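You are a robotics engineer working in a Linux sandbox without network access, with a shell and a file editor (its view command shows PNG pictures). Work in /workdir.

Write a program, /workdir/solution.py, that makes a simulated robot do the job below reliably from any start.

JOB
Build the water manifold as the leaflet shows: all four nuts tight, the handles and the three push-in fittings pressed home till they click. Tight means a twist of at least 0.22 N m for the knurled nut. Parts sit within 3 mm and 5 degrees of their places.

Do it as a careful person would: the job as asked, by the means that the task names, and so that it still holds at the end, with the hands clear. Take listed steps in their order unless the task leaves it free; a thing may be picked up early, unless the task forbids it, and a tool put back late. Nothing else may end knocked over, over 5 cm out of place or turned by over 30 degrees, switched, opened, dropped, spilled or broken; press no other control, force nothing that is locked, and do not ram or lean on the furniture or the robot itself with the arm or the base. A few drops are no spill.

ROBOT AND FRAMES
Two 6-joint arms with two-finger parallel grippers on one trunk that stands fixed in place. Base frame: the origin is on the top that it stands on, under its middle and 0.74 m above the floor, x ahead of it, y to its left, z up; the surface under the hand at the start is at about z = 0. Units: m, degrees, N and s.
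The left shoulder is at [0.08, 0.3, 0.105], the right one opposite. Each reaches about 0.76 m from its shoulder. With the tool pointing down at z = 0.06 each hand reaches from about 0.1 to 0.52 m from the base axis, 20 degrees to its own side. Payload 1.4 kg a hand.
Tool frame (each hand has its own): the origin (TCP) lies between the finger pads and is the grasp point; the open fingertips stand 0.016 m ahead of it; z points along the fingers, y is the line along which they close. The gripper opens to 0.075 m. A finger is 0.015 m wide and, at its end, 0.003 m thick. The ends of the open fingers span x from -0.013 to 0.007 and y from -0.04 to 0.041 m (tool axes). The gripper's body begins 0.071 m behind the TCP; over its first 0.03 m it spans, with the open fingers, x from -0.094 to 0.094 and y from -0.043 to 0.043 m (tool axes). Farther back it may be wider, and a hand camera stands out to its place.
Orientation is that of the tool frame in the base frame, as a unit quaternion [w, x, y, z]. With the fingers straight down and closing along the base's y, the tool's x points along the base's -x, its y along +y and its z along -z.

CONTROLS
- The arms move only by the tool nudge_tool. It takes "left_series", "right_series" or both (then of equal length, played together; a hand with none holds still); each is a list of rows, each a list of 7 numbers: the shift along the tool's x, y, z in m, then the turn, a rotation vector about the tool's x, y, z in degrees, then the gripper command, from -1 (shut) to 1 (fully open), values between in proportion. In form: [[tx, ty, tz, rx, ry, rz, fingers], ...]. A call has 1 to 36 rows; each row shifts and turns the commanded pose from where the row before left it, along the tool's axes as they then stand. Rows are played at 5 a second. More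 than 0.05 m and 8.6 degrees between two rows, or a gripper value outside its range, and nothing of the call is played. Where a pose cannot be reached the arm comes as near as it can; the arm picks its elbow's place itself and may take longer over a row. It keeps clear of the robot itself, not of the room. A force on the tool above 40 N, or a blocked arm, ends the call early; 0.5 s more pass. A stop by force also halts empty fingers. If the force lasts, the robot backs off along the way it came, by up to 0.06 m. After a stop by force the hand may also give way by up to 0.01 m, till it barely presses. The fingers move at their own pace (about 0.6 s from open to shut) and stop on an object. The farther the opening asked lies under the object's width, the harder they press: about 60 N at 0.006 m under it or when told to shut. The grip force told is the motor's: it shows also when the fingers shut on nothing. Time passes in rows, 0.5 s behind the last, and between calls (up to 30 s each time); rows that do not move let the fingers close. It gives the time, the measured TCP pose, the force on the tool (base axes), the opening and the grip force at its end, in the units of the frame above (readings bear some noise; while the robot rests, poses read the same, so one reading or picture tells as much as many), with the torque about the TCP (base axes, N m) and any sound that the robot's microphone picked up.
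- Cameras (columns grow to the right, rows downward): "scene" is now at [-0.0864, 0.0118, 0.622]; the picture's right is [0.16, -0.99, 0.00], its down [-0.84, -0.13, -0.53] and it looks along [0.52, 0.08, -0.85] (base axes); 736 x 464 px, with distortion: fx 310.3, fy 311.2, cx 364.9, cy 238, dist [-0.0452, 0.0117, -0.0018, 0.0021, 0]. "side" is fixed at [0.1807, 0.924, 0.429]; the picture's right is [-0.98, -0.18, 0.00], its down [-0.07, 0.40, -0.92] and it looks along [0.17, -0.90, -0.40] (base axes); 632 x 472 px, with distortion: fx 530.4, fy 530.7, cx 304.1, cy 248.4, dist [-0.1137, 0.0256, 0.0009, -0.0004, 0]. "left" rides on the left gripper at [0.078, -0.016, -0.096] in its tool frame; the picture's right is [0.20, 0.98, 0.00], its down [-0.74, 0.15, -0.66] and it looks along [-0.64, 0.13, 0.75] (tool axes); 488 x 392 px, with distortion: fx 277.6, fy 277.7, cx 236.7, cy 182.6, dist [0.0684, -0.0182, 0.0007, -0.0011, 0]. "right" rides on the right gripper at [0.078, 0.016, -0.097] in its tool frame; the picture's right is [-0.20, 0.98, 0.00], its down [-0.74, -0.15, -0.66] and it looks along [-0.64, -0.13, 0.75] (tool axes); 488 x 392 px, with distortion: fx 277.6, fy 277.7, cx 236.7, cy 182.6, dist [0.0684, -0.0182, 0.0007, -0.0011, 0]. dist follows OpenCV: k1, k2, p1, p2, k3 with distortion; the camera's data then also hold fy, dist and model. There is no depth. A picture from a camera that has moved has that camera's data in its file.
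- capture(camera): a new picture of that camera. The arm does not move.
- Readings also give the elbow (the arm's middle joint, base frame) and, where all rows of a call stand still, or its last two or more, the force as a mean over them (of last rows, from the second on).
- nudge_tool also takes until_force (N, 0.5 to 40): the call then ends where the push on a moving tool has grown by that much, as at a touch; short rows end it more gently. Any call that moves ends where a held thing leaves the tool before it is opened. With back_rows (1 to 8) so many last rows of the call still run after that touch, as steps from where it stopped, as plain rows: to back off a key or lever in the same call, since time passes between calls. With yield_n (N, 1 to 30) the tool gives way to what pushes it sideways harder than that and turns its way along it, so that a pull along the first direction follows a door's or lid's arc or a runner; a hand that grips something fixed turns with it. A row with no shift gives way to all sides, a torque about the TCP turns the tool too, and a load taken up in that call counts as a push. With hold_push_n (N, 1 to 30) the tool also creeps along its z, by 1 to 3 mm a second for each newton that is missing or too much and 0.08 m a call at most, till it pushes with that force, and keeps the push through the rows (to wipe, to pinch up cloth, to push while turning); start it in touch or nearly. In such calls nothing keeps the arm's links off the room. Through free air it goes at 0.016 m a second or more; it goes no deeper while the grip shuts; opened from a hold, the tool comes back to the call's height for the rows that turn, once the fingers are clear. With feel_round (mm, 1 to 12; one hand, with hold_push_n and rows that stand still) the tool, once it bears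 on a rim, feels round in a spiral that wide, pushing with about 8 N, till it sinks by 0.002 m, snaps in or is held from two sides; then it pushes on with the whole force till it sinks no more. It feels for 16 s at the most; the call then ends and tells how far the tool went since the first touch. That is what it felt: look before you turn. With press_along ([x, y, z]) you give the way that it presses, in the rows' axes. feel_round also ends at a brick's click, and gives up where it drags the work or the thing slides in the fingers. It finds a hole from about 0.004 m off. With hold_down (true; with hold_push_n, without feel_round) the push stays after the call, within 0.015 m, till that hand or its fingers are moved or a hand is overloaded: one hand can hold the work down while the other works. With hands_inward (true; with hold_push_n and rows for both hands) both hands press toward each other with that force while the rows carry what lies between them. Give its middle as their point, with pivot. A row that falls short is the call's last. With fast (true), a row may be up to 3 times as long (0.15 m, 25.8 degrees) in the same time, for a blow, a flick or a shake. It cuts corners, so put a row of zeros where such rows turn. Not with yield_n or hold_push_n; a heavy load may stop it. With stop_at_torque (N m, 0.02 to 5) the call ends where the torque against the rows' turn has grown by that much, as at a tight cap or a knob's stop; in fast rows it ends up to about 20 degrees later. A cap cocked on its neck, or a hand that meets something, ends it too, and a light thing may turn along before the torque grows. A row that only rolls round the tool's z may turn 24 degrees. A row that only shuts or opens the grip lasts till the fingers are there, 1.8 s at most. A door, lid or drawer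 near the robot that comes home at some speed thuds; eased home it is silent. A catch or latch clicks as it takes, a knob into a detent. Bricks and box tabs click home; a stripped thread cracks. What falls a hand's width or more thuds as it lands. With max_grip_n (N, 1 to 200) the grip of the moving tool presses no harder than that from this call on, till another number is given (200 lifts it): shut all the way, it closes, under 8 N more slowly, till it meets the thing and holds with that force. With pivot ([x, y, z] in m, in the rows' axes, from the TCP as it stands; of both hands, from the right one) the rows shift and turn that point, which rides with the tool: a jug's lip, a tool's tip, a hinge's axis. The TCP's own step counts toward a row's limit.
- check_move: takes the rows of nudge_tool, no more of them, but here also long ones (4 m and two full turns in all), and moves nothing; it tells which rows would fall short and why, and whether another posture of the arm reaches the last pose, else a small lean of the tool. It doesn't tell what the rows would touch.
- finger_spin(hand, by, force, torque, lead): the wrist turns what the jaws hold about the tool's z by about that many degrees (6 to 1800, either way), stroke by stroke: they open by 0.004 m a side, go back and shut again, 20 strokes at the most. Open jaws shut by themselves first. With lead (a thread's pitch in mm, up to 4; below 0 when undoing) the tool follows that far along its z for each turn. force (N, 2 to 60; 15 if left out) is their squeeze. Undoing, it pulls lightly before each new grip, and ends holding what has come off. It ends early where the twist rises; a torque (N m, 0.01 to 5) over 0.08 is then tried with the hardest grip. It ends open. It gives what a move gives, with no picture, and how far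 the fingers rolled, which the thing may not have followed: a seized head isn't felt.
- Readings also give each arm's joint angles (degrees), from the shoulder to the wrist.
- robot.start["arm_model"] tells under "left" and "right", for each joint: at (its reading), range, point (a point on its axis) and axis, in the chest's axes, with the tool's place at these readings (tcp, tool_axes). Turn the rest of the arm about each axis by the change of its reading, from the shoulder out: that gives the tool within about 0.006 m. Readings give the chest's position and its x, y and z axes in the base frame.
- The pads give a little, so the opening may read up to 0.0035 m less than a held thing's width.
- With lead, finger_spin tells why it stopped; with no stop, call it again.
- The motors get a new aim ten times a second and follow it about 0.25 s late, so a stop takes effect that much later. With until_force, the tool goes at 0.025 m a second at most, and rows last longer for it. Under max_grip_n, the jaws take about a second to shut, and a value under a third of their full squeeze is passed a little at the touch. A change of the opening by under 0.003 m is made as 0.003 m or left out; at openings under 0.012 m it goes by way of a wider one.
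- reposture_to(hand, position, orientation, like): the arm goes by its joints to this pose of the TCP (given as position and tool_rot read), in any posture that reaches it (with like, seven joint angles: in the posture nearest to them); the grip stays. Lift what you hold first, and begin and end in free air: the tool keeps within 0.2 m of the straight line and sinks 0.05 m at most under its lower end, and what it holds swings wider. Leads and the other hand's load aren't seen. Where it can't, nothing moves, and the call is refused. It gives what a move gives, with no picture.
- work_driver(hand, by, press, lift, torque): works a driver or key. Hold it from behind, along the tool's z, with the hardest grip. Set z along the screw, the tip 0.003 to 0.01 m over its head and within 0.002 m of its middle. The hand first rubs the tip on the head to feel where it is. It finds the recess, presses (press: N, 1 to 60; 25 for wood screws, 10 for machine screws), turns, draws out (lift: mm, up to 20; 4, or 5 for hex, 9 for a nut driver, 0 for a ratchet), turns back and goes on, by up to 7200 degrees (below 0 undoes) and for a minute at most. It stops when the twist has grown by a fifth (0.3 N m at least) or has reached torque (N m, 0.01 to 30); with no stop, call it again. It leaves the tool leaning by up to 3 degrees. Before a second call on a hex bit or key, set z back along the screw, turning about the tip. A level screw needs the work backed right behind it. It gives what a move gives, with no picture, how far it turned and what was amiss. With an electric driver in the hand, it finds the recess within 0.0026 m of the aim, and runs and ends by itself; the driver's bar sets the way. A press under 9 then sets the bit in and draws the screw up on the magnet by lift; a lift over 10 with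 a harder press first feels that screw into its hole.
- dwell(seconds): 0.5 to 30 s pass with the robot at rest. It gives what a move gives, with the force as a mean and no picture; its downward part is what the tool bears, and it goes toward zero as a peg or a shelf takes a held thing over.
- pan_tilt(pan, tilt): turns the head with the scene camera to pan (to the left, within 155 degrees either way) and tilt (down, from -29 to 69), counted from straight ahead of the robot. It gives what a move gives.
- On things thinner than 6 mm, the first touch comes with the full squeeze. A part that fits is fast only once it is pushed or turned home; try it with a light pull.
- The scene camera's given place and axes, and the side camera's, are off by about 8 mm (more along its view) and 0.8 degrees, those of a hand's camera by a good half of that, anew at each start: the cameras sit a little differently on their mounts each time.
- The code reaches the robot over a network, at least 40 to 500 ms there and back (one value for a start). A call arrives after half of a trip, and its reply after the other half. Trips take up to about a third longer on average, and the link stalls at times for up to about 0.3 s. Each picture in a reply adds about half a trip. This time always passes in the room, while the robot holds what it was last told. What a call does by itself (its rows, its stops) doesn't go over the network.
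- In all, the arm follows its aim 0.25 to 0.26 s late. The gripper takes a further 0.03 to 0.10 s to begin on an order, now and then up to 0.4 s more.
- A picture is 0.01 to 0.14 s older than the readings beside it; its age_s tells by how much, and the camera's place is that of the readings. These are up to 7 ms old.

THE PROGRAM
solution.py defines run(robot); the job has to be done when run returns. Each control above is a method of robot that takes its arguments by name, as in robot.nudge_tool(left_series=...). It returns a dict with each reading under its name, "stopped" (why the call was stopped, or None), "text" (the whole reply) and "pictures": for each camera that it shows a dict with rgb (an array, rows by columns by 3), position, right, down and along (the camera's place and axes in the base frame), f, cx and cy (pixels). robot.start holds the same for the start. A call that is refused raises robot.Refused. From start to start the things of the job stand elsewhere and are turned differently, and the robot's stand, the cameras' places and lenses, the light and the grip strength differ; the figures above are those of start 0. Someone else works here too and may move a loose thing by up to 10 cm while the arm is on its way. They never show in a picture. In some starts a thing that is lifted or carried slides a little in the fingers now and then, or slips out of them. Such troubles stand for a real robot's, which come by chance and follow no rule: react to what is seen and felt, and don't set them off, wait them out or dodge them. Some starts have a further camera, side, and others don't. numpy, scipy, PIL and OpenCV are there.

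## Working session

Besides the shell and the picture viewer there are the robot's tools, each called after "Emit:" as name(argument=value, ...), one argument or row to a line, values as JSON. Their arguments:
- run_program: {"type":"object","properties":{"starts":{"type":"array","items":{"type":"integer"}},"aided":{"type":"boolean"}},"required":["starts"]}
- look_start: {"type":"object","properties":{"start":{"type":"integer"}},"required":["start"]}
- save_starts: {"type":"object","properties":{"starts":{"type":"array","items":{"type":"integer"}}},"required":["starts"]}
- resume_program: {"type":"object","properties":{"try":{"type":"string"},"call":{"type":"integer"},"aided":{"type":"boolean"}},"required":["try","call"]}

Start 0 reads:
t: 0.0
left_position: [0.3981, 0.2967, 0.1122]
left_tool_rot: [-0.008, -0.001, 1.0, -0.003]
left_ft_force: [0.6, 0.1, 0.2]
left_torque: [-0.02, -0.04, 0.0]
left_opening: 0.075
left_grip_force: 0.1
left_joint angles: [0.4, 25.6, 0.0, 76.2, 79.1, 89.7, 0.5]
left_elbow: [0.1942, 0.2989, 0.343]
right_position: [0.3986, -0.2965, 0.1193]
right_tool_rot: [-0.015, 0.0, 1.0, 0.003]
right_ft_force: [-0.1, -0.4, -0.5]
right_torque: [0.02, 0.02, -0.04]
right_opening: 0.075
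right_grip_force: 0.1
right_joint angles: [0.4, 26.6, 0.0, 73.3, 81.8, 89.6, 0.4]
right_elbow: [0.1981, -0.2991, 0.341]
chest position: [-0.0001, 0.0001, 0.1047]
chest axes: [[1.0, 0.0, 0.0], [0.0, 1.0, 0.0], [0.0, 0.0, 1.0]]
head pan, tilt: [9.1, 58.0]
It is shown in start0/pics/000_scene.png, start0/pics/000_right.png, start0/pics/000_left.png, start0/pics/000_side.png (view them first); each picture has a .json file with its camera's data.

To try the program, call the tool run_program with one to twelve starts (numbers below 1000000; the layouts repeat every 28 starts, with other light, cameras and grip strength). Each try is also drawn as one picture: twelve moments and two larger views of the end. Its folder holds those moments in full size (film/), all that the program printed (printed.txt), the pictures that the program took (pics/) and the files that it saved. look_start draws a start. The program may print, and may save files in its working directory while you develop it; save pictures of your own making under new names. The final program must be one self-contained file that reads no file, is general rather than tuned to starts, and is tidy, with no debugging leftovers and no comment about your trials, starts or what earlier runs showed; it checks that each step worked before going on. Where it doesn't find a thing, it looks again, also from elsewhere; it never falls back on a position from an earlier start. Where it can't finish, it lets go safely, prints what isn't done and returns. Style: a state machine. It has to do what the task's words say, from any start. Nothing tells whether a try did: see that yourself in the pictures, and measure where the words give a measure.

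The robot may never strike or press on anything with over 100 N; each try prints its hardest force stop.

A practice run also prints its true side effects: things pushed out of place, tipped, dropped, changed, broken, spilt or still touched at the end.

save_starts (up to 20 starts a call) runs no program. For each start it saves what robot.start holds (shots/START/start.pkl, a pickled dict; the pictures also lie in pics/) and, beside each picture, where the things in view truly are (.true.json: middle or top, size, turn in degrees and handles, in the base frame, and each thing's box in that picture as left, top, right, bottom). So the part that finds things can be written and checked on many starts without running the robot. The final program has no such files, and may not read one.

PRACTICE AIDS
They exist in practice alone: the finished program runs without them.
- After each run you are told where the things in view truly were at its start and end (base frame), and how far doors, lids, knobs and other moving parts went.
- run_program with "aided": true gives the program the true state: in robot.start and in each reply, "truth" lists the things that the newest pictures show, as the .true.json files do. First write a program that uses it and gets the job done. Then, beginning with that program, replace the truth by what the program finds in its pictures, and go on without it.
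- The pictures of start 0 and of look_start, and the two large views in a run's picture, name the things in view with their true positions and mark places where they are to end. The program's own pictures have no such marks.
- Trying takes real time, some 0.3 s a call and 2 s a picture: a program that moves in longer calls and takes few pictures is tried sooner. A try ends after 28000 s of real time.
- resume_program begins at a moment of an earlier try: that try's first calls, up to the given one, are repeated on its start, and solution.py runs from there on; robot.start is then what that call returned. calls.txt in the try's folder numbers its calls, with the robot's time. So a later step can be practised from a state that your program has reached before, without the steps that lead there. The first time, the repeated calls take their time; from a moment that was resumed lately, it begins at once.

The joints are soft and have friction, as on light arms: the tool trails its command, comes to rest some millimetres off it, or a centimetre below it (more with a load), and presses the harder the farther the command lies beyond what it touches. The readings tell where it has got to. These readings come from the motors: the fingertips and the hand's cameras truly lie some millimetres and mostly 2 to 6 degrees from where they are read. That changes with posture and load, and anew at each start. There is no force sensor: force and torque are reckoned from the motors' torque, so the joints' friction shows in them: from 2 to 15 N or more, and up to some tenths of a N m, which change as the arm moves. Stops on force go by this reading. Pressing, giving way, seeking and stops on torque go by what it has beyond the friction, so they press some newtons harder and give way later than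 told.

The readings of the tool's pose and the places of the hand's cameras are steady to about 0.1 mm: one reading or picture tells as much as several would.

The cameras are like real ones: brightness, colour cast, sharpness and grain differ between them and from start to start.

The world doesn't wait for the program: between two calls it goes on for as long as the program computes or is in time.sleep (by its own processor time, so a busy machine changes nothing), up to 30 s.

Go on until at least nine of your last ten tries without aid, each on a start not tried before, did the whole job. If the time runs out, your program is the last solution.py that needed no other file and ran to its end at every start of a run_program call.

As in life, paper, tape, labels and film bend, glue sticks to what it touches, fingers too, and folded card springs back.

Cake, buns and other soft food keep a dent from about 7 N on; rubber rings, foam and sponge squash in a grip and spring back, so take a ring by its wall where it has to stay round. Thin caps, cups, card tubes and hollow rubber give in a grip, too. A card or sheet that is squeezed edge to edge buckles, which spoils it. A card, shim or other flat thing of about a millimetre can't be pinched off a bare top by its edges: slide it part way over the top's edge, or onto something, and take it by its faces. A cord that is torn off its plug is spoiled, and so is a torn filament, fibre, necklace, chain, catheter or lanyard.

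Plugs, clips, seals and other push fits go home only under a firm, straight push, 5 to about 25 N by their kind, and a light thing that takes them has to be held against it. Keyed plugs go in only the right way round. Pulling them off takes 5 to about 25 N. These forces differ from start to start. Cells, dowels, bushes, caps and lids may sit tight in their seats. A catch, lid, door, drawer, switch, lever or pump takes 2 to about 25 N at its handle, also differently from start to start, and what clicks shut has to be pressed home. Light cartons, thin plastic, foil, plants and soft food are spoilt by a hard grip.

```bash
cd /workdir; ls -laR . | head -60; cat start0/pics/*.json; nproc; free -g; python3 -V
```

```text
.:
total 16
drwxr-xr-x  4 agent agent 4096 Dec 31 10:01 .
drwxr-xr-x 22 root  root  4096 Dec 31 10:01 ..
drwxr-xr-x  2 agent agent 4096 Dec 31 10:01 pics
drwxr-xr-x  3 agent agent 4096 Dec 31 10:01 start0

./pics:
total 8
drwxr-xr-x 2 agent agent 4096 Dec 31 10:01 .
drwxr-xr-x 4 agent agent 4096 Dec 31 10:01 ..

./start0:
total 12
drwxr-xr-x 3 agent agent 4096 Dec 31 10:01 .
drwxr-xr-x 4 agent agent 4096 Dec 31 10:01 ..
drwxr-xr-x 2 agent agent 4096 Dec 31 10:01 pics

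./start0/pics:
total 1504
drwxr-xr-x 2 agent agent   4096 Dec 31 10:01 .
drwxr-xr-x 3 agent agent   4096 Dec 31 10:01 ..
-rw-r--r-- 1 agent agent    277 Jan  1  1970 000_left.json
-rw-r--r-- 1 agent agent 289926 Jan  1  1970 000_left.png
-rw-r--r-- 1 agent agent    278 Jan  1  1970 000_right.json
-rw-r--r-- 1 agent agent 263890 Jan  1  1970 000_right.png
-rw-r--r-- 1 agent agent    277 Jan  1  1970 000_scene.json
-rw-r--r-- 1 agent agent 511927 Jan  1  1970 000_scene.png
-rw-r--r-- 1 agent agent    276 Jan  1  1970 000_side.json
-rw-r--r-- 1 agent agent 443872 Jan  1  1970 000_side.png
{"position": [0.3224, 0.2804, 0.2106], "right": [-0.2043, 0.9789, -0.0004], "down": [0.7502, 0.1568, 0.6423], "along": [0.6289, 0.131, -0.7664], "f": 277.6, "cx": 236.7, "cy": 182.6, "fy": 277.7, "dist": [0.0684, -0.0182, 0.0007, -0.0011, 0], "model": "radial", "age_s": 0.014}{"position": [0.3225, -0.2806, 0.2187], "right": [0.2036, 0.9791, 0.0002], "down": [0.7591, -0.158, 0.6316], "along": [0.6183, -0.1285, -0.7753], "f": 277.6, "cx": 236.7, "cy": 182.6, "fy": 277.7, "dist": [0.0684, -0.0182, 0.0007, -0.0011, 0], "model": "radial", "age_s": 0.027}{"position": [-0.0864, 0.0118, 0.622], "right": [0.1588, -0.9873, 0.0], "down": [-0.8371, -0.1347, -0.5302], "along": [0.5235, 0.0842, -0.8479], "f": 310.3, "cx": 364.9, "cy": 238.0, "fy": 311.2, "dist": [-0.0452, 0.0117, -0.0018, 0.0021, 0], "model": "radial", "age_s": 0.025}{"position": [0.1807, 0.924, 0.429], "right": [-0.9828, -0.1848, 0.0], "down": [-0.0743, 0.3951, -0.9156], "along": [0.1692, -0.8999, -0.4021], "f": 530.4, "cx": 304.1, "cy": 248.4, "fy": 530.7, "dist": [-0.1137, 0.0256, 0.0009, -0.0004, 0], "model": "radial", "age_s": 0.045}2
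               total        used        free      shared  buff/cache   available
Mem:               3           0           3           0           0           3
Swap:              0           0           0
Python 3.13.15
```

View /workdir/start0/pics/000_scene.png

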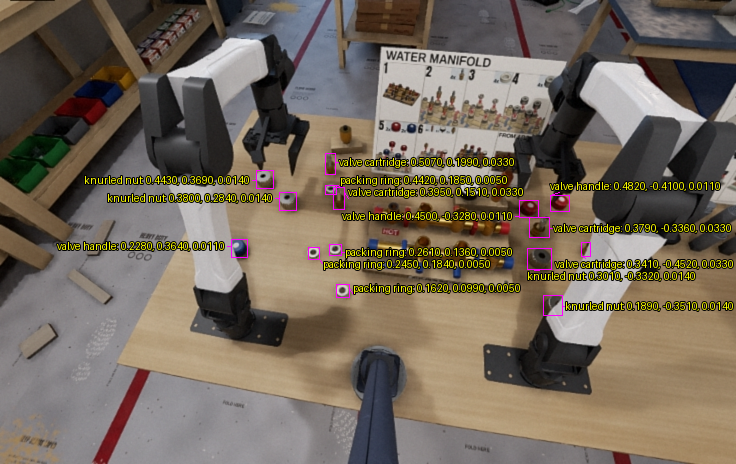

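View /workdir/start0/pics/000_right.png

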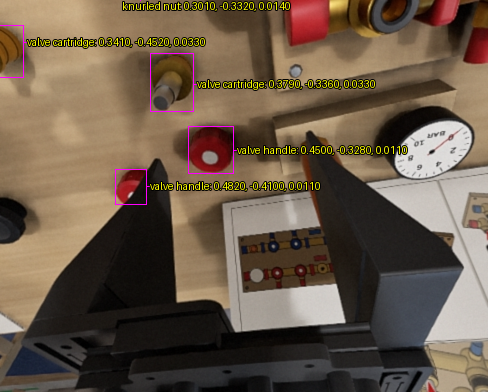

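View /workdir/start0/pics/000_left.png

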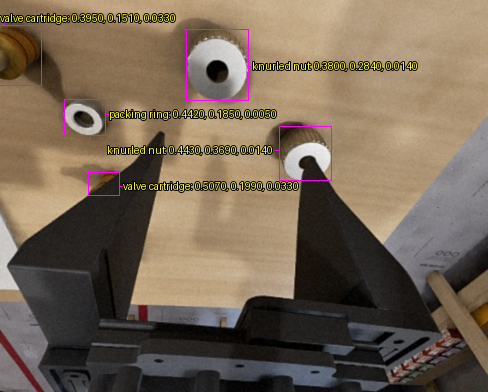

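View /workdir/start0/pics/000_side.png

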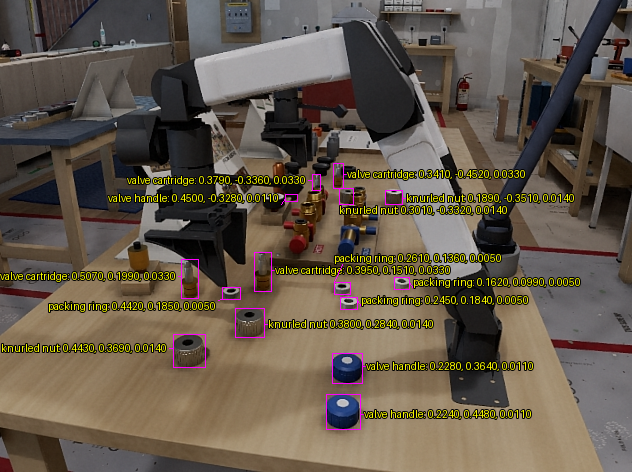

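Emit:
save_starts(
  starts=[0,1,2,3,4,5,6,7,8,9,10,11,12,13,14,15,16,17,18,19],
)

```text
shots/0: start.pkl, pics/000_scene.true.json, pics/000_right.true.json, pics/000_left.true.json, pics/000_side.true.json
shots/1: start.pkl, pics/000_scene.true.json, pics/000_right.true.json, pics/000_left.true.json, pics/000_side.true.json
shots/2: start.pkl, pics/000_scene.true.json, pics/000_right.true.json, pics/000_left.true.json, pics/000_side.true.json
shots/3: start.pkl, pics/000_scene.true.json, pics/000_right.true.json, pics/000_left.true.json, pics/000_side.true.json
shots/4: start.pkl, pics/000_scene.true.json, pics/000_right.true.json, pics/000_left.true.json, pics/000_side.true.json
shots/5: start.pkl, pics/000_scene.true.json, pics/000_right.true.json, pics/000_left.true.json, pics/000_side.true.json
shots/6: start.pkl, pics/000_scene.true.json, pics/000_right.true.json, pics/000_left.true.json, pics/000_side.true.json
shots/7: start.pkl, pics/000_scene.true.json, pics/000_right.true.json, pics/000_left.true.json, pics/000_side.true.json
shots/8: start.pkl, pics/000_scene.true.json, pics/000_right.true.json, pics/000_left.true.json, pics/000_side.true.json
shots/9: start.pkl, pics/000_scene.true.json, pics/000_right.true.json, pics/000_left.true.json, pics/000_side.true.json
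shots/10: start.pkl, pics/000_scene.true.json, pics/000_right.true.json, pics/000_left.true.json, pics/000_side.true.json
shots/11: start.pkl, pics/000_scene.true.json, pics/000_right.true.json, pics/000_left.true.json, pics/000_side.true.json
shots/12: start.pkl, pics/000_scene.true.json, pics/000_right.true.json, pics/000_left.true.json, pics/000_side.true.json
shots/13: start.pkl, pics/000_scene.true.json, pics/000_right.true.json, pics/000_left.true.json, pics/000_side.true.json
shots/14: start.pkl, pics/000_scene.true.json, pics/000_right.true.json, pics/000_left.true.json, pics/000_side.true.json
shots/15: start.pkl, pics/000_scene.true.json, pics/000_right.true.json, pics/000_left.true.json, pics/000_side.true.json
shots/16: start.pkl, pics/000_scene.true.json, pics/000_right.true.json, pics/000_left.true.json, pics/000_side.true.json
shots/17: start.pkl, pics/000_scene.true.json, pics/000_right.true.json, pics/000_left.true.json, pics/000_side.true.json
shots/18: start.pkl, pics/000_scene.true.json, pics/000_right.true.json, pics/000_left.true.json, pics/000_side.true.json
shots/19: start.pkl, pics/000_scene.true.json, pics/000_right.true.json, pics/000_left.true.json, pics/000_side.true.json
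```

```bash
cd /workdir; ls -R shots | head -40; cat shots/0/pics/*scene*.true.json; pip list 2>/dev/null; which gcc g++ cc
```

```text
shots:
0
1
10
11
12
13
14
15
16
17
18
19
2
3
4
5
6
7
8
9

shots/0:
pics
start.pkl

shots/0/pics:
000_left.json
000_left.png
000_left.true.json
000_right.json
000_right.png
000_right.true.json
000_scene.json
000_scene.png
000_scene.true.json
000_side.json
000_side.png
000_side.true.json

{"time_s": 0.0, "things": [{"name": "valve cartridge", "centre": [0.395, 0.151, 0.033], "size": [0.028, 0.028, 0.066], "yaw": -92.0, "tilt": 0, "foot_top_z": [0.0, 0.066], "box": [333, 187, 344, 209]}, {"name": "packing ring", "centre": [0.162, 0.099, 0.005], "size": [0.027, 0.027, 0.009], "yaw": -66.0, "tilt": 0, "foot_top_z": [0.0, 0.009], "box": [336, 284, 349, 297]}, {"name": "valve cartridge", "centre": [0.379, -0.336, 0.033], "size": [0.028, 0.028, 0.066], "yaw": -101.0, "tilt": 0, "foot_top_z": [0.0, 0.066], "box": [529, 217, 549, 237]}, {"name": "packing ring", "centre": [0.245, 0.184, 0.005], "size": [0.027, 0.027, 0.009], "yaw": -79.0, "tilt": 0, "foot_top_z": [0.0, 0.009], "box": [308, 247, 319, 259]}, {"name": "valve cartridge", "centre": [0.507, 0.199, 0.033], "size": [0.028, 0.028, 0.066], "yaw": -63.0, "tilt": 0, "foot_top_z": [0.0, 0.066], "box": [325, 153, 335, 174]}, {"name": "packing ring", "centre": [0.261, 0.136, 0.005], "size": [0.027, 0.027, 0.009], "yaw": -74.0, "tilt": 0, "foot_top_z": [0.0, 0.009], "box": [329, 244, 341, 255]}, {"name": "valve cartridge", "centre": [0.341, -0.452, 0.033], "size": [0.028, 0.028, 0.066], "yaw": -93.0, "tilt": 0, "foot_top_z": [0.0, 0.066], "box": [581, 242, 590, 256]}, {"name": "packing ring", "centre": [0.442, 0.185, 0.005], "size": [0.027, 0.027, 0.009], "yaw": -74.0, "tilt": 0, "foot_top_z": [0.0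, 0.009], "box": [325, 185, 336, 194]}, {"name": "knurled nut", "centre": [0.38, 0.284, 0.014], "size": [0.04, 0.04, 0.027], "yaw": -103.0, "tilt": 0, "foot_top_z": [0.0, 0.027], "box": [279, 192, 296, 210]}, {"name": "valve handle", "centre": [0.228, 0.364, 0.011], "size": [0.038, 0.038, 0.022], "yaw": -86.0, "tilt": 0, "foot_top_z": [0.0, 0.022], "box": [231, 239, 247, 257]}, {"name": "knurled nut", "centre": [0.301, -0.332, 0.014], "size": [0.04, 0.04, 0.027], "yaw": -79.0, "tilt": 0, "foot_top_z": [0.0, 0.027], "box": [527, 248, 551, 269]}, {"name": "valve handle", "centre": [0.224, 0.448, 0.011], "size": [0.038, 0.038, 0.022], "yaw": -126.0, "tilt": 0, "foot_top_z": [0.0, 0.022]}, {"name": "knurled nut", "centre": [0.443, 0.369, 0.014], "size": [0.04, 0.04, 0.027], "yaw": -94.0, "tilt": 0, "foot_top_z": [0.0, 0.027], "box": [256, 170, 273, 188]}, {"name": "valve handle", "centre": [0.45, -0.328, 0.011], "size": [0.038, 0.038, 0.022], "yaw": -100.0, "tilt": 0, "foot_top_z": [0.0, 0.022], "box": [519, 200, 538, 217]}, {"name": "knurled nut", "centre": [0.189, -0.351, 0.014], "size": [0.04, 0.04, 0.027], "yaw": -54.0, "tilt": 0, "foot_top_z": [0.0, 0.027], "box": [543, 295, 562, 315]}, {"name": "valve handle", "centre": [0.482, -0.41, 0.011], "size": [0.038, 0.038, 0.022], "yaw": -77.0, "tilt": 0, "foot_top_z": [0.0, 0.022], "box": [550, 195, 569, 211]}]}which: no gcc in (/usr/local/sbin:/usr/local/bin:/usr/sbin:/usr/bin:/sbin:/bin)
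which: no g++ in (/usr/local/sbin:/usr/local/bin:/usr/sbin:/usr/bin:/sbin:/bin)
which: no cc in (/usr/local/sbin:/usr/local/bin:/usr/sbin:/usr/bin:/sbin:/bin)
```

```bash
cd /workdir; python3 -c "
import pickle,sys
d=pickle.load(open('shots/0/start.pkl','rb'))
for k,v in d.items():
    if k=='pictures':
        for c,p in v.items(): print(c,{a:(b if a!='rgb' else b.shape) for a,b in p.items()})
    else: print(k,repr(v))
import numpy,scipy,cv2,PIL
print(numpy.__version__,scipy.__version__,cv2.__version__,PIL.__version__)
import pkgutil
print([m.name for m in pkgutil.iter_modules() if 'site-packages' in str(m.module_finder)])
"; lscpu | head -40
```

```text
stopped None
text 't: 0.0\nleft_position: [0.3981, 0.2967, 0.1122]\nleft_tool_rot: [-0.008, -0.001, 1.0, -0.003]\nleft_ft_force: [0.6, 0.1, 0.2]\nleft_torque: [-0.02, -0.04, 0.0]\nleft_opening: 0.075\nleft_grip_force: 0.1\nleft_joint angles: [0.4, 25.6, 0.0, 76.2, 79.1, 89.7, 0.5]\nleft_elbow: [0.1942, 0.2989, 0.343]\nright_position: [0.3986, -0.2965, 0.1193]\nright_tool_rot: [-0.015, 0.0, 1.0, 0.003]\nright_ft_force: [-0.1, -0.4, -0.5]\nright_torque: [0.02, 0.02, -0.04]\nright_opening: 0.075\nright_grip_force: 0.1\nright_joint angles: [0.4, 26.6, 0.0, 73.3, 81.8, 89.6, 0.4]\nright_elbow: [0.1981, -0.2991, 0.341]\nchest position: [-0.0001, 0.0001, 0.1047]\nchest axes: [[1.0, 0.0, 0.0], [0.0, 1.0, 0.0], [0.0, 0.0, 1.0]]\nhead pan, tilt: [9.1, 58.0]'
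t 0.0
left_position [0.3981, 0.2967, 0.1122]
left_tool_rot [-0.008, -0.001, 1.0, -0.003]
left_ft_force [0.6, 0.1, 0.2]
left_torque [-0.02, -0.04, 0.0]
left_opening 0.075
left_grip_force 0.1
left_joint angles [0.4, 25.6, 0.0, 76.2, 79.1, 89.7, 0.5]
left_elbow [0.1942, 0.2989, 0.343]
right_position [0.3986, -0.2965, 0.1193]
right_tool_rot [-0.015, 0.0, 1.0, 0.003]
right_ft_force [-0.1, -0.4, -0.5]
right_torque [0.02, 0.02, -0.04]
right_opening 0.075
right_grip_force 0.1
right_joint angles [0.4, 26.6, 0.0, 73.3, 81.8, 89.6, 0.4]
right_elbow [0.1981, -0.2991, 0.341]
chest position [-0.0001, 0.0001, 0.1047]
chest axes [[1.0, 0.0, 0.0], [0.0, 1.0, 0.0], [0.0, 0.0, 1.0]]
head pan, tilt [9.1, 58.0]
scene {'position': array([-0.0864,  0.0118,  0.622 ]), 'right': array([ 0.1588, -0.9873,  0.    ]), 'down': array([-0.8371, -0.1347, -0.5302]), 'along': array([ 0.5235,  0.0842, -0.8479]), 'f': 310.3, 'cx': 364.9, 'cy': 238.0, 'fy': 311.2, 'dist': array([-0.0452,  0.0117, -0.0018,  0.0021,  0.    ]), 'model': 'radial', 'age_s': 0.025, 'rgb': (464, 736, 3)}
right {'position': array([ 0.3225, -0.2806,  0.2187]), 'right': array([2.036e-01, 9.791e-01, 2.000e-04]), 'down': array([ 0.7591, -0.158 ,  0.6316]), 'along': array([ 0.6183, -0.1285, -0.7753]), 'f': 277.6, 'cx': 236.7, 'cy': 182.6, 'fy': 277.7, 'dist': array([ 0.0684, -0.0182,  0.0007, -0.0011,  0.    ]), 'model': 'radial', 'age_s': 0.027, 'rgb': (392, 488, 3)}
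left {'position': array([0.3224, 0.2804, 0.2106]), 'right': array([-2.043e-01,  9.789e-01, -4.000e-04]), 'down': array([0.7502, 0.1568, 0.6423]), 'along': array([ 0.6289,  0.131 , -0.7664]), 'f': 277.6, 'cx': 236.7, 'cy': 182.6, 'fy': 277.7, 'dist': array([ 0.0684, -0.0182,  0.0007, -0.0011,  0.    ]), 'model': 'radial', 'age_s': 0.014, 'rgb': (392, 488, 3)}
side {'position': array([0.1807, 0.924 , 0.429 ]), 'right': array([-0.9828, -0.1848,  0.    ]), 'down': array([-0.0743,  0.3951, -0.9156]), 'along': array([ 0.1692, -0.8999, -0.4021]), 'f': 530.4, 'cx': 304.1, 'cy': 248.4, 'fy': 530.7, 'dist': array([-0.1137,  0.0256,  0.0009, -0.0004,  0.    ]), 'model': 'radial', 'age_s': 0.045, 'rgb': (472, 632, 3)}
arm_model {'left': {'at': [0.38, 25.59, 0.0, 76.21, 79.15, 89.74, 0.47], 'range': [[-148.0, 173.0], [-88.0, 118.0], [0.0, 0.0], [2.0, 175.0], [-88.0, 88.0], [2.0, 178.0], [-118.0, 118.0]], 'point': [[0.06, 0.3, -0.0409], [0.08, 0.2998, 0.0], [0.08, 0.2998, 0.0], [0.194, 0.2991, 0.2381], [0.4461, 0.2974, 0.2468], [0.4844, 0.2972, 0.1721], [0.4443, 0.2973, 0.1375]], 'axis': [[0.0, 0.0, -1.0], [0.0066, 1.0, 0.0], [0.0, 0.0, 0.0], [0.0066, 1.0, 0.0], [0.0066, 1.0, 0.0], [0.9998, -0.0066, -0.0165], [0.0166, 0.0044, 0.9999]], 'slides': [False, False, False, False, False, False, False], 'tcp': [0.3982, 0.2966, 0.0072], 'tool_axes': [[-0.9999, -0.0015, 0.0166], [-0.0016, 1.0, -0.0044], [-0.0166, -0.0044, -0.9999]]}, 'right': {'at': [0.38, 26.62, 0.0, 73.32, 81.8, 89.6, 0.41], 'range': [[-148.0, 173.0], [-88.0, 118.0], [0.0, 0.0], [2.0, 175.0], [-88.0, 88.0], [2.0, 178.0], [-118.0, 118.0]], 'point': [[0.06, -0.3, -0.0409], [0.08, -0.2998, 0.0], [0.08, -0.2998, 0.0], [0.1983, -0.2991, 0.2361], [0.4499, -0.2974, 0.2529], [0.4872, -0.2972, 0.1777], [0.4466, -0.2972, 0.1436]], 'axis':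 [[0.0, 0.0, 1.0], [-0.0066, 1.0, 0.0], [0.0, 0.0, 0.0], [-0.0066, 1.0, 0.0], [-0.0066, 1.0, 0.0], [-0.9995, -0.0066, 0.0302], [-0.0303, 0.0067, -0.9995]], 'slides': [False, False, False, False, False, False, False], 'tcp': [0.3987, -0.2963, 0.014], 'tool_axes': [[-0.9995, 0.0005, 0.0303], [0.0008, 1.0, 0.0067], [-0.0303, 0.0067, -0.9995]]}}
2.3.5 1.16.1 4.12.0 12.3.0
['OpenGL', 'PIL', 'absl', 'etils', 'fsspec', 'glfw', 'importlib_resources', 'mujoco', 'numpy', 'scipy', 'typing_extensions', 'zipp']bash: lscpu: command not found
```

```bash
cd /workdir; mkdir -p v; python3 -c "
import cv2
im=cv2.imread('shots/0/pics/000_scene.png')
cv2.imwrite('v/a.png',cv2.resize(im,None,fx=2.5,fy=2.5,interpolation=cv2.INTER_CUBIC))
"
```

```text
(no output)
```

View /workdir/v/a.png

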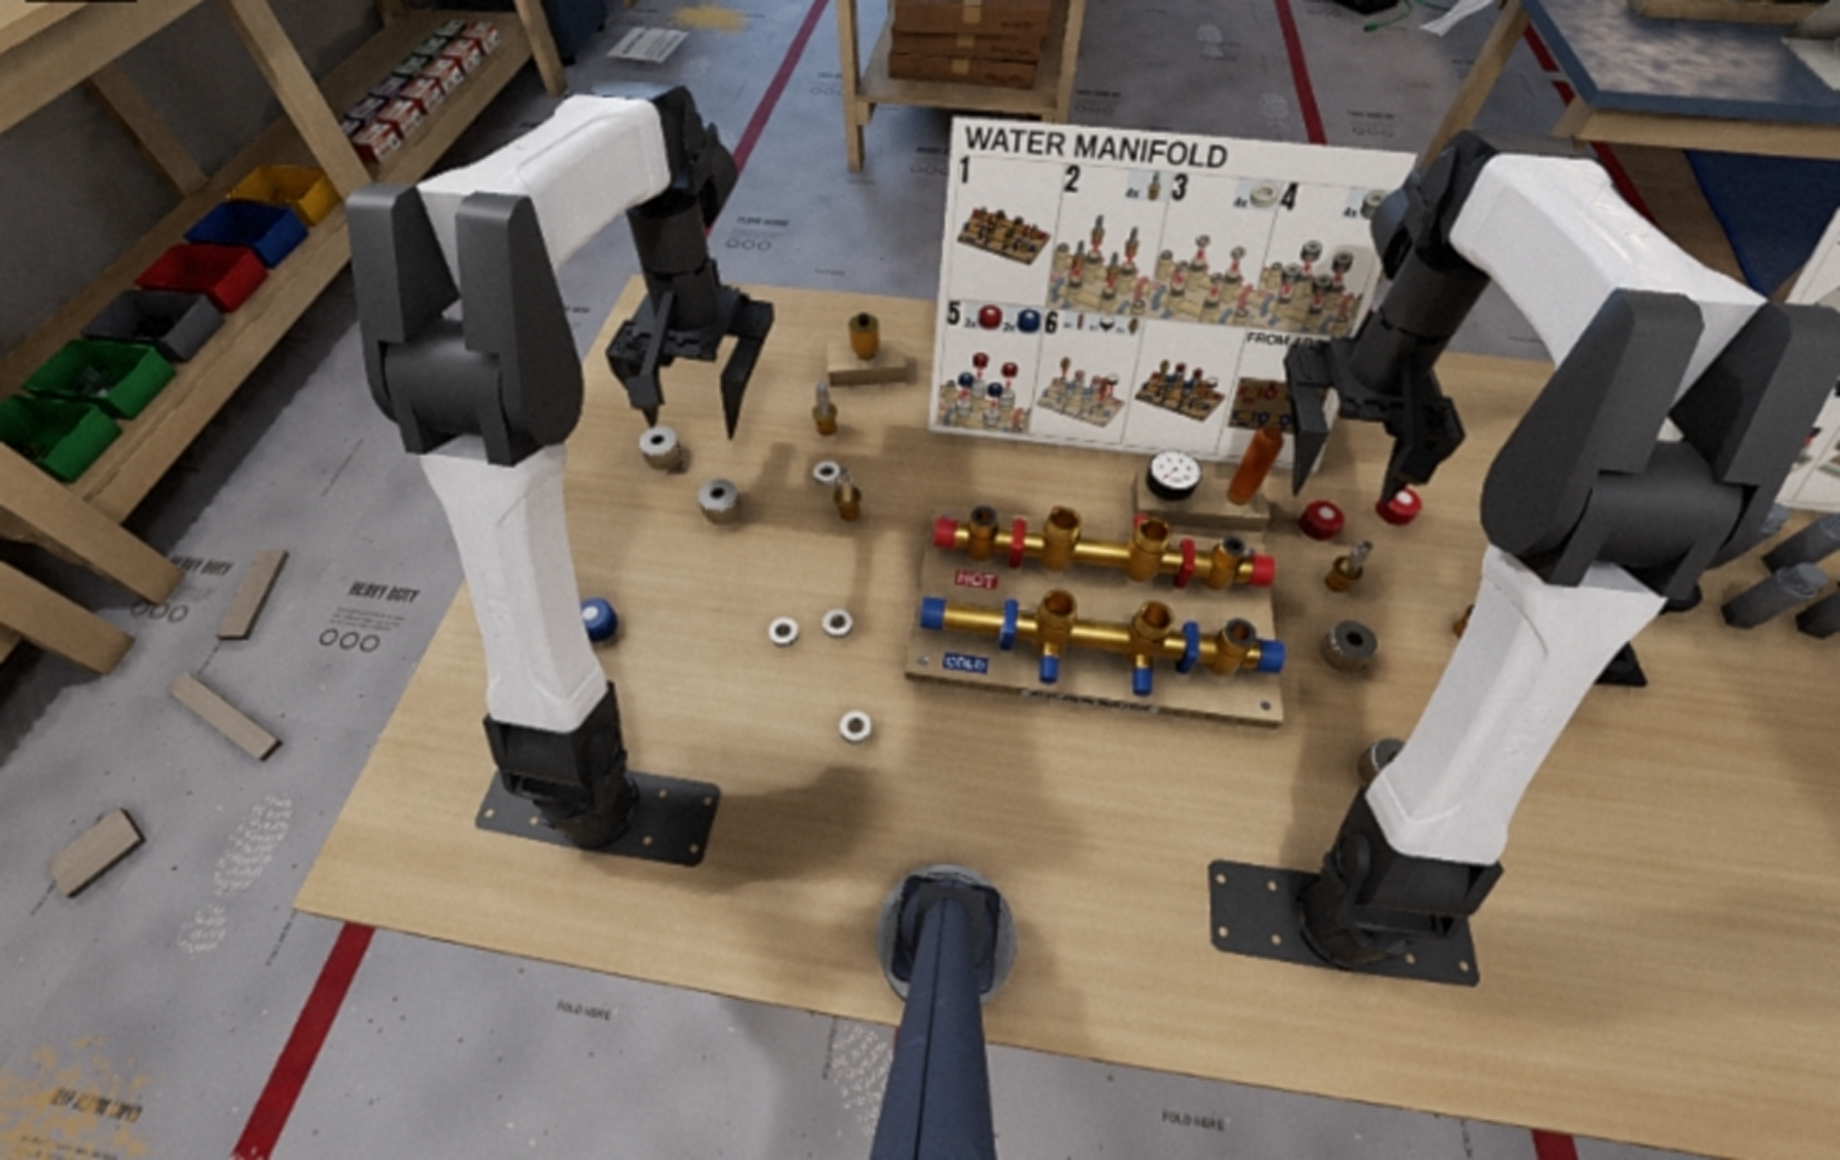

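Emit:
save_starts(
  starts=[20,21,22,23,24,25,26,27],
)

```text
shots/20: start.pkl, pics/000_scene.true.json, pics/000_right.true.json, pics/000_left.true.json, pics/000_side.true.json
shots/21: start.pkl, pics/000_scene.true.json, pics/000_right.true.json, pics/000_left.true.json, pics/000_side.true.json
start 22: the simulator could not run this start; take another
shots/23: start.pkl, pics/000_scene.true.json, pics/000_right.true.json, pics/000_left.true.json, pics/000_side.true.json
shots/24: start.pkl, pics/000_scene.true.json, pics/000_right.true.json, pics/000_left.true.json, pics/000_side.true.json
shots/25: start.pkl, pics/000_scene.true.json, pics/000_right.true.json, pics/000_left.true.json, pics/000_side.true.json
shots/26: start.pkl, pics/000_scene.true.json, pics/000_right.true.json, pics/000_left.true.json, pics/000_side.true.json
shots/27: start.pkl, pics/000_scene.true.json, pics/000_right.true.json, pics/000_left.true.json, pics/000_side.true.json
```

```bash
cd /workdir; python3 -c "
import cv2,numpy as np,os,pickle
S=[s for s in range(28) if os.path.exists(f'shots/{s}')]
for k in range(0,len(S),6):
    ims=[]
    for s in S[k:k+6]:
        im=cv2.imread(f'shots/{s}/pics/000_scene.png')
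        im=cv2.resize(im,(920,580),interpolation=cv2.INTER_CUBIC)
        cv2.putText(im,str(s),(10,40),0,1.2,(0,255,255),2)
        ims.append(im)
    while len(ims)<6: ims.append(ims[0]*0)
    cv2.imwrite(f'v/m{k//6}.jpg',np.vstack([np.hstack(ims[i:i+2]) for i in (0,2,4)]),[1,92])
for s in S:
    d=pickle.load(open(f'shots/{s}/start.pkl','rb'))
    print(s,d['head pan, tilt'],d['left_position'],d['right_position'],[(c,p['rgb'].shape[:2],p['f']) for c,p in d['pictures'].items()], d['pictures']['scene']['position'])
"
```

```text
0 [9.1, 58.0] [0.3981, 0.2967, 0.1122] [0.3986, -0.2965, 0.1193] [('scene', (464, 736), 310.3), ('right', (392, 488), 277.6), ('left', (392, 488), 277.6), ('side', (472, 632), 530.4)] [-0.0864  0.0118  0.622 ]
1 [3.6, 52.1] [0.3977, 0.2964, 0.1189] [0.3955, -0.2965, 0.1257] [('scene', (464, 736), 300.7), ('right', (392, 488), 277.6), ('left', (392, 488), 277.6), ('side', (472, 632), 594.4)] [-0.0787  0.0051  0.63  ]
2 [1.0, 65.1] [0.3973, 0.2974, 0.1159] [0.3986, -0.2964, 0.119] [('scene', (464, 736), 317.2), ('right', (392, 488), 277.6), ('left', (392, 488), 277.6), ('side', (472, 632), 594.4)] [-0.095   0.0012  0.6135]
3 [7.9, 53.1] [0.397, 0.2964, 0.1121] [0.3983, -0.2962, 0.1188] [('scene', (464, 736), 294.6), ('right', (392, 488), 277.6), ('left', (392, 488), 277.6), ('side', (472, 632), 567.4)] [-0.0805  0.0111  0.6287]
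4 [-1.2, 52.7] [0.3989, 0.2968, 0.1122] [0.3979, -0.2963, 0.1194] [('scene', (464, 736), 401.0), ('right', (392, 488), 277.6), ('left', (392, 488), 277.6), ('side', (472, 632), 566.3)] [-0.0792 -0.0017  0.6293]
5 [-0.7, 58.7] [0.399, 0.2962, 0.1121] [0.3996, -0.2967, 0.1189] [('scene', (464, 736), 380.0), ('right', (392, 488), 277.6), ('left', (392, 488), 277.6), ('side', (472, 632), 544.3)] [-0.0864 -0.0009  0.6212]
6 [2.2, 48.5] [0.3921, 0.2964, 0.1148] [0.3988, -0.2967, 0.1189] [('scene', (464, 736), 334.0), ('right', (392, 488), 277.6), ('left', (392, 488), 277.6), ('side', (472, 632), 594.4)] [-0.0747  0.0032  0.6353]
7 [-3.9, 56.2] [0.3986, 0.2966, 0.1109] [0.3989, -0.2963, 0.1189] [('scene', (464, 736), 347.6), ('right', (392, 488), 277.6), ('left', (392, 488), 277.6), ('side', (472, 632), 594.4)] [-0.0835 -0.0052  0.6244]
8 [-3.5, 59.2] [0.3979, 0.2962, 0.1135] [0.3977, -0.2962, 0.1204] [('scene', (464, 736), 353.4), ('right', (392, 488), 277.6), ('left', (392, 488), 277.6), ('side', (472, 632), 594.4)] [-0.0873 -0.0045  0.6204]
9 [-6.7, 56.6] [0.3976, 0.2961, 0.1125] [0.3991, -0.2966, 0.1188] [('scene', (464, 736), 338.9), ('right', (392, 488), 277.6), ('left', (392, 488), 277.6), ('side', (472, 632), 594.4)] [-0.0843 -0.0089  0.6239]
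10 [-6.6, 52.1] [0.3995, 0.2964, 0.1077] [0.3978, -0.2969, 0.1265] [('scene', (464, 736), 350.7), ('right', (392, 488), 277.6), ('left', (392, 488), 277.6), ('side', (472, 632), 522.0)] [-0.0792 -0.0094  0.63  ]
11 [-4.0, 59.6] [0.3975, 0.2965, 0.1121] [0.3981, -0.2963, 0.1191] [('scene', (464, 736), 328.1), ('right', (392, 488), 277.6), ('left', (392, 488), 277.6), ('side', (472, 632), 594.4)] [-0.0878 -0.0051  0.62  ]
12 [-9.3, 59.7] [0.3976, 0.2955, 0.1146] [0.3987, -0.2965, 0.1174] [('scene', (464, 736), 370.1), ('right', (392, 488), 277.6), ('left', (392, 488), 277.6), ('side', (472, 632), 594.4)] [-0.0886 -0.0116  0.62  ]
13 [3.4, 56.6] [0.3988, 0.2963, 0.1126] [0.398, -0.2965, 0.1199] [('scene', (464, 736), 322.7), ('right', (392, 488), 277.6), ('left', (392, 488), 277.6), ('side', (472, 632), 568.6)] [-0.0839  0.0044  0.6239]
14 [2.7, 60.7] [0.3982, 0.2959, 0.1123] [0.3984, -0.2962, 0.119] [('scene', (464, 736), 330.6), ('right', (392, 488), 277.6), ('left', (392, 488), 277.6), ('side', (472, 632), 594.4)] [-0.089   0.0033  0.6186]
15 [-6.2, 58.7] [0.3973, 0.2963, 0.1038] [0.3995, -0.2963, 0.1213] [('scene', (464, 736), 308.6), ('right', (392, 488), 277.6), ('left', (392, 488), 277.6), ('side', (472, 632), 569.5)] [-0.0868 -0.0079  0.6212]
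16 [-5.5, 58.5] [0.3946, 0.2969, 0.1128] [0.3983, -0.296, 0.1192] [('scene', (464, 736), 337.2), ('right', (392, 488), 277.6), ('left', (392, 488), 277.6), ('side', (472, 632), 594.4)] [-0.0866 -0.007   0.6214]
17 [-3.5, 57.3] [0.397, 0.2962, 0.1216] [0.3966, -0.2963, 0.1264] [('scene', (464, 736), 377.0), ('right', (392, 488), 277.6), ('left', (392, 488), 277.6), ('side', (472, 632), 572.4)] [-0.0848 -0.0046  0.623 ]
18 [2.2, 54.3] [0.3971, 0.2968, 0.1115] [0.3993, -0.2959, 0.1184] [('scene', (464, 736), 349.5), ('right', (392, 488), 277.6), ('left', (392, 488), 277.6), ('side', (472, 632), 594.4)] [-0.0812  0.0031  0.627 ]
19 [-7.5, 62.4] [0.3971, 0.2965, 0.1096] [0.3994, -0.2961, 0.1166] [('scene', (464, 736), 314.6), ('right', (392, 488), 277.6), ('left', (392, 488), 277.6), ('side', (472, 632), 590.5)] [-0.0919 -0.009   0.6165]
20 [-6.8, 52.2] [0.3984, 0.2968, 0.1146] [0.3967, -0.2961, 0.1216] [('scene', (464, 736), 336.4), ('right', (392, 488), 277.6), ('left', (392, 488), 277.6), ('side', (472, 632), 553.1)] [-0.0792 -0.0096  0.6299]
21 [-3.2, 55.9] [0.3968, 0.2965, 0.1184] [0.3977, -0.2967, 0.1201] [('scene', (464, 736), 410.7), ('right', (392, 488), 277.6), ('left', (392, 488), 277.6), ('side', (472, 632), 547.6)] [-0.083  -0.0043  0.6248]
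23 [-5.7, 56.6] [0.3943, 0.2963, 0.1142] [0.2575, -0.4758, 0.1157] [('scene', (464, 736), 369.0), ('right', (392, 488), 277.6), ('left', (392, 488), 277.6), ('side', (472, 632), 492.1)] [-0.0842 -0.0076  0.6239]
24 [-0.3, 54.9] [0.3978, 0.2966, 0.1203] [0.3972, -0.2964, 0.1259] [('scene', (464, 736), 399.4), ('right', (392, 488), 277.6), ('left', (392, 488), 277.6), ('side', (472, 632), 594.4)] [-8.170e-02 -4.000e-04  6.263e-01]
25 [0.2, 47.8] [0.3975, 0.2966, 0.1124] [0.3992, -0.2964, 0.1189] [('scene', (464, 736), 356.2), ('right', (392, 488), 277.6), ('left', (392, 488), 277.6), ('side', (472, 632), 495.3)] [-7.400e-02  3.000e-04  6.363e-01]
26 [-8.5, 61.2] [0.3978, 0.2959, 0.1115] [0.3981, -0.296, 0.118] [('scene', (464, 736), 330.9), ('right', (392, 488), 277.6), ('left', (392, 488), 277.6), ('side', (472, 632), 527.2)] [-0.0904 -0.0104  0.618 ]
27 [-0.5, 55.3] [0.397, 0.2967, 0.112] [0.3991, -0.2963, 0.119] [('scene', (464, 736), 378.5), ('right', (392, 488), 277.6), ('left', (392, 488), 277.6), ('side', (472, 632), 589.0)] [-0.0823 -0.0007  0.6256]
```

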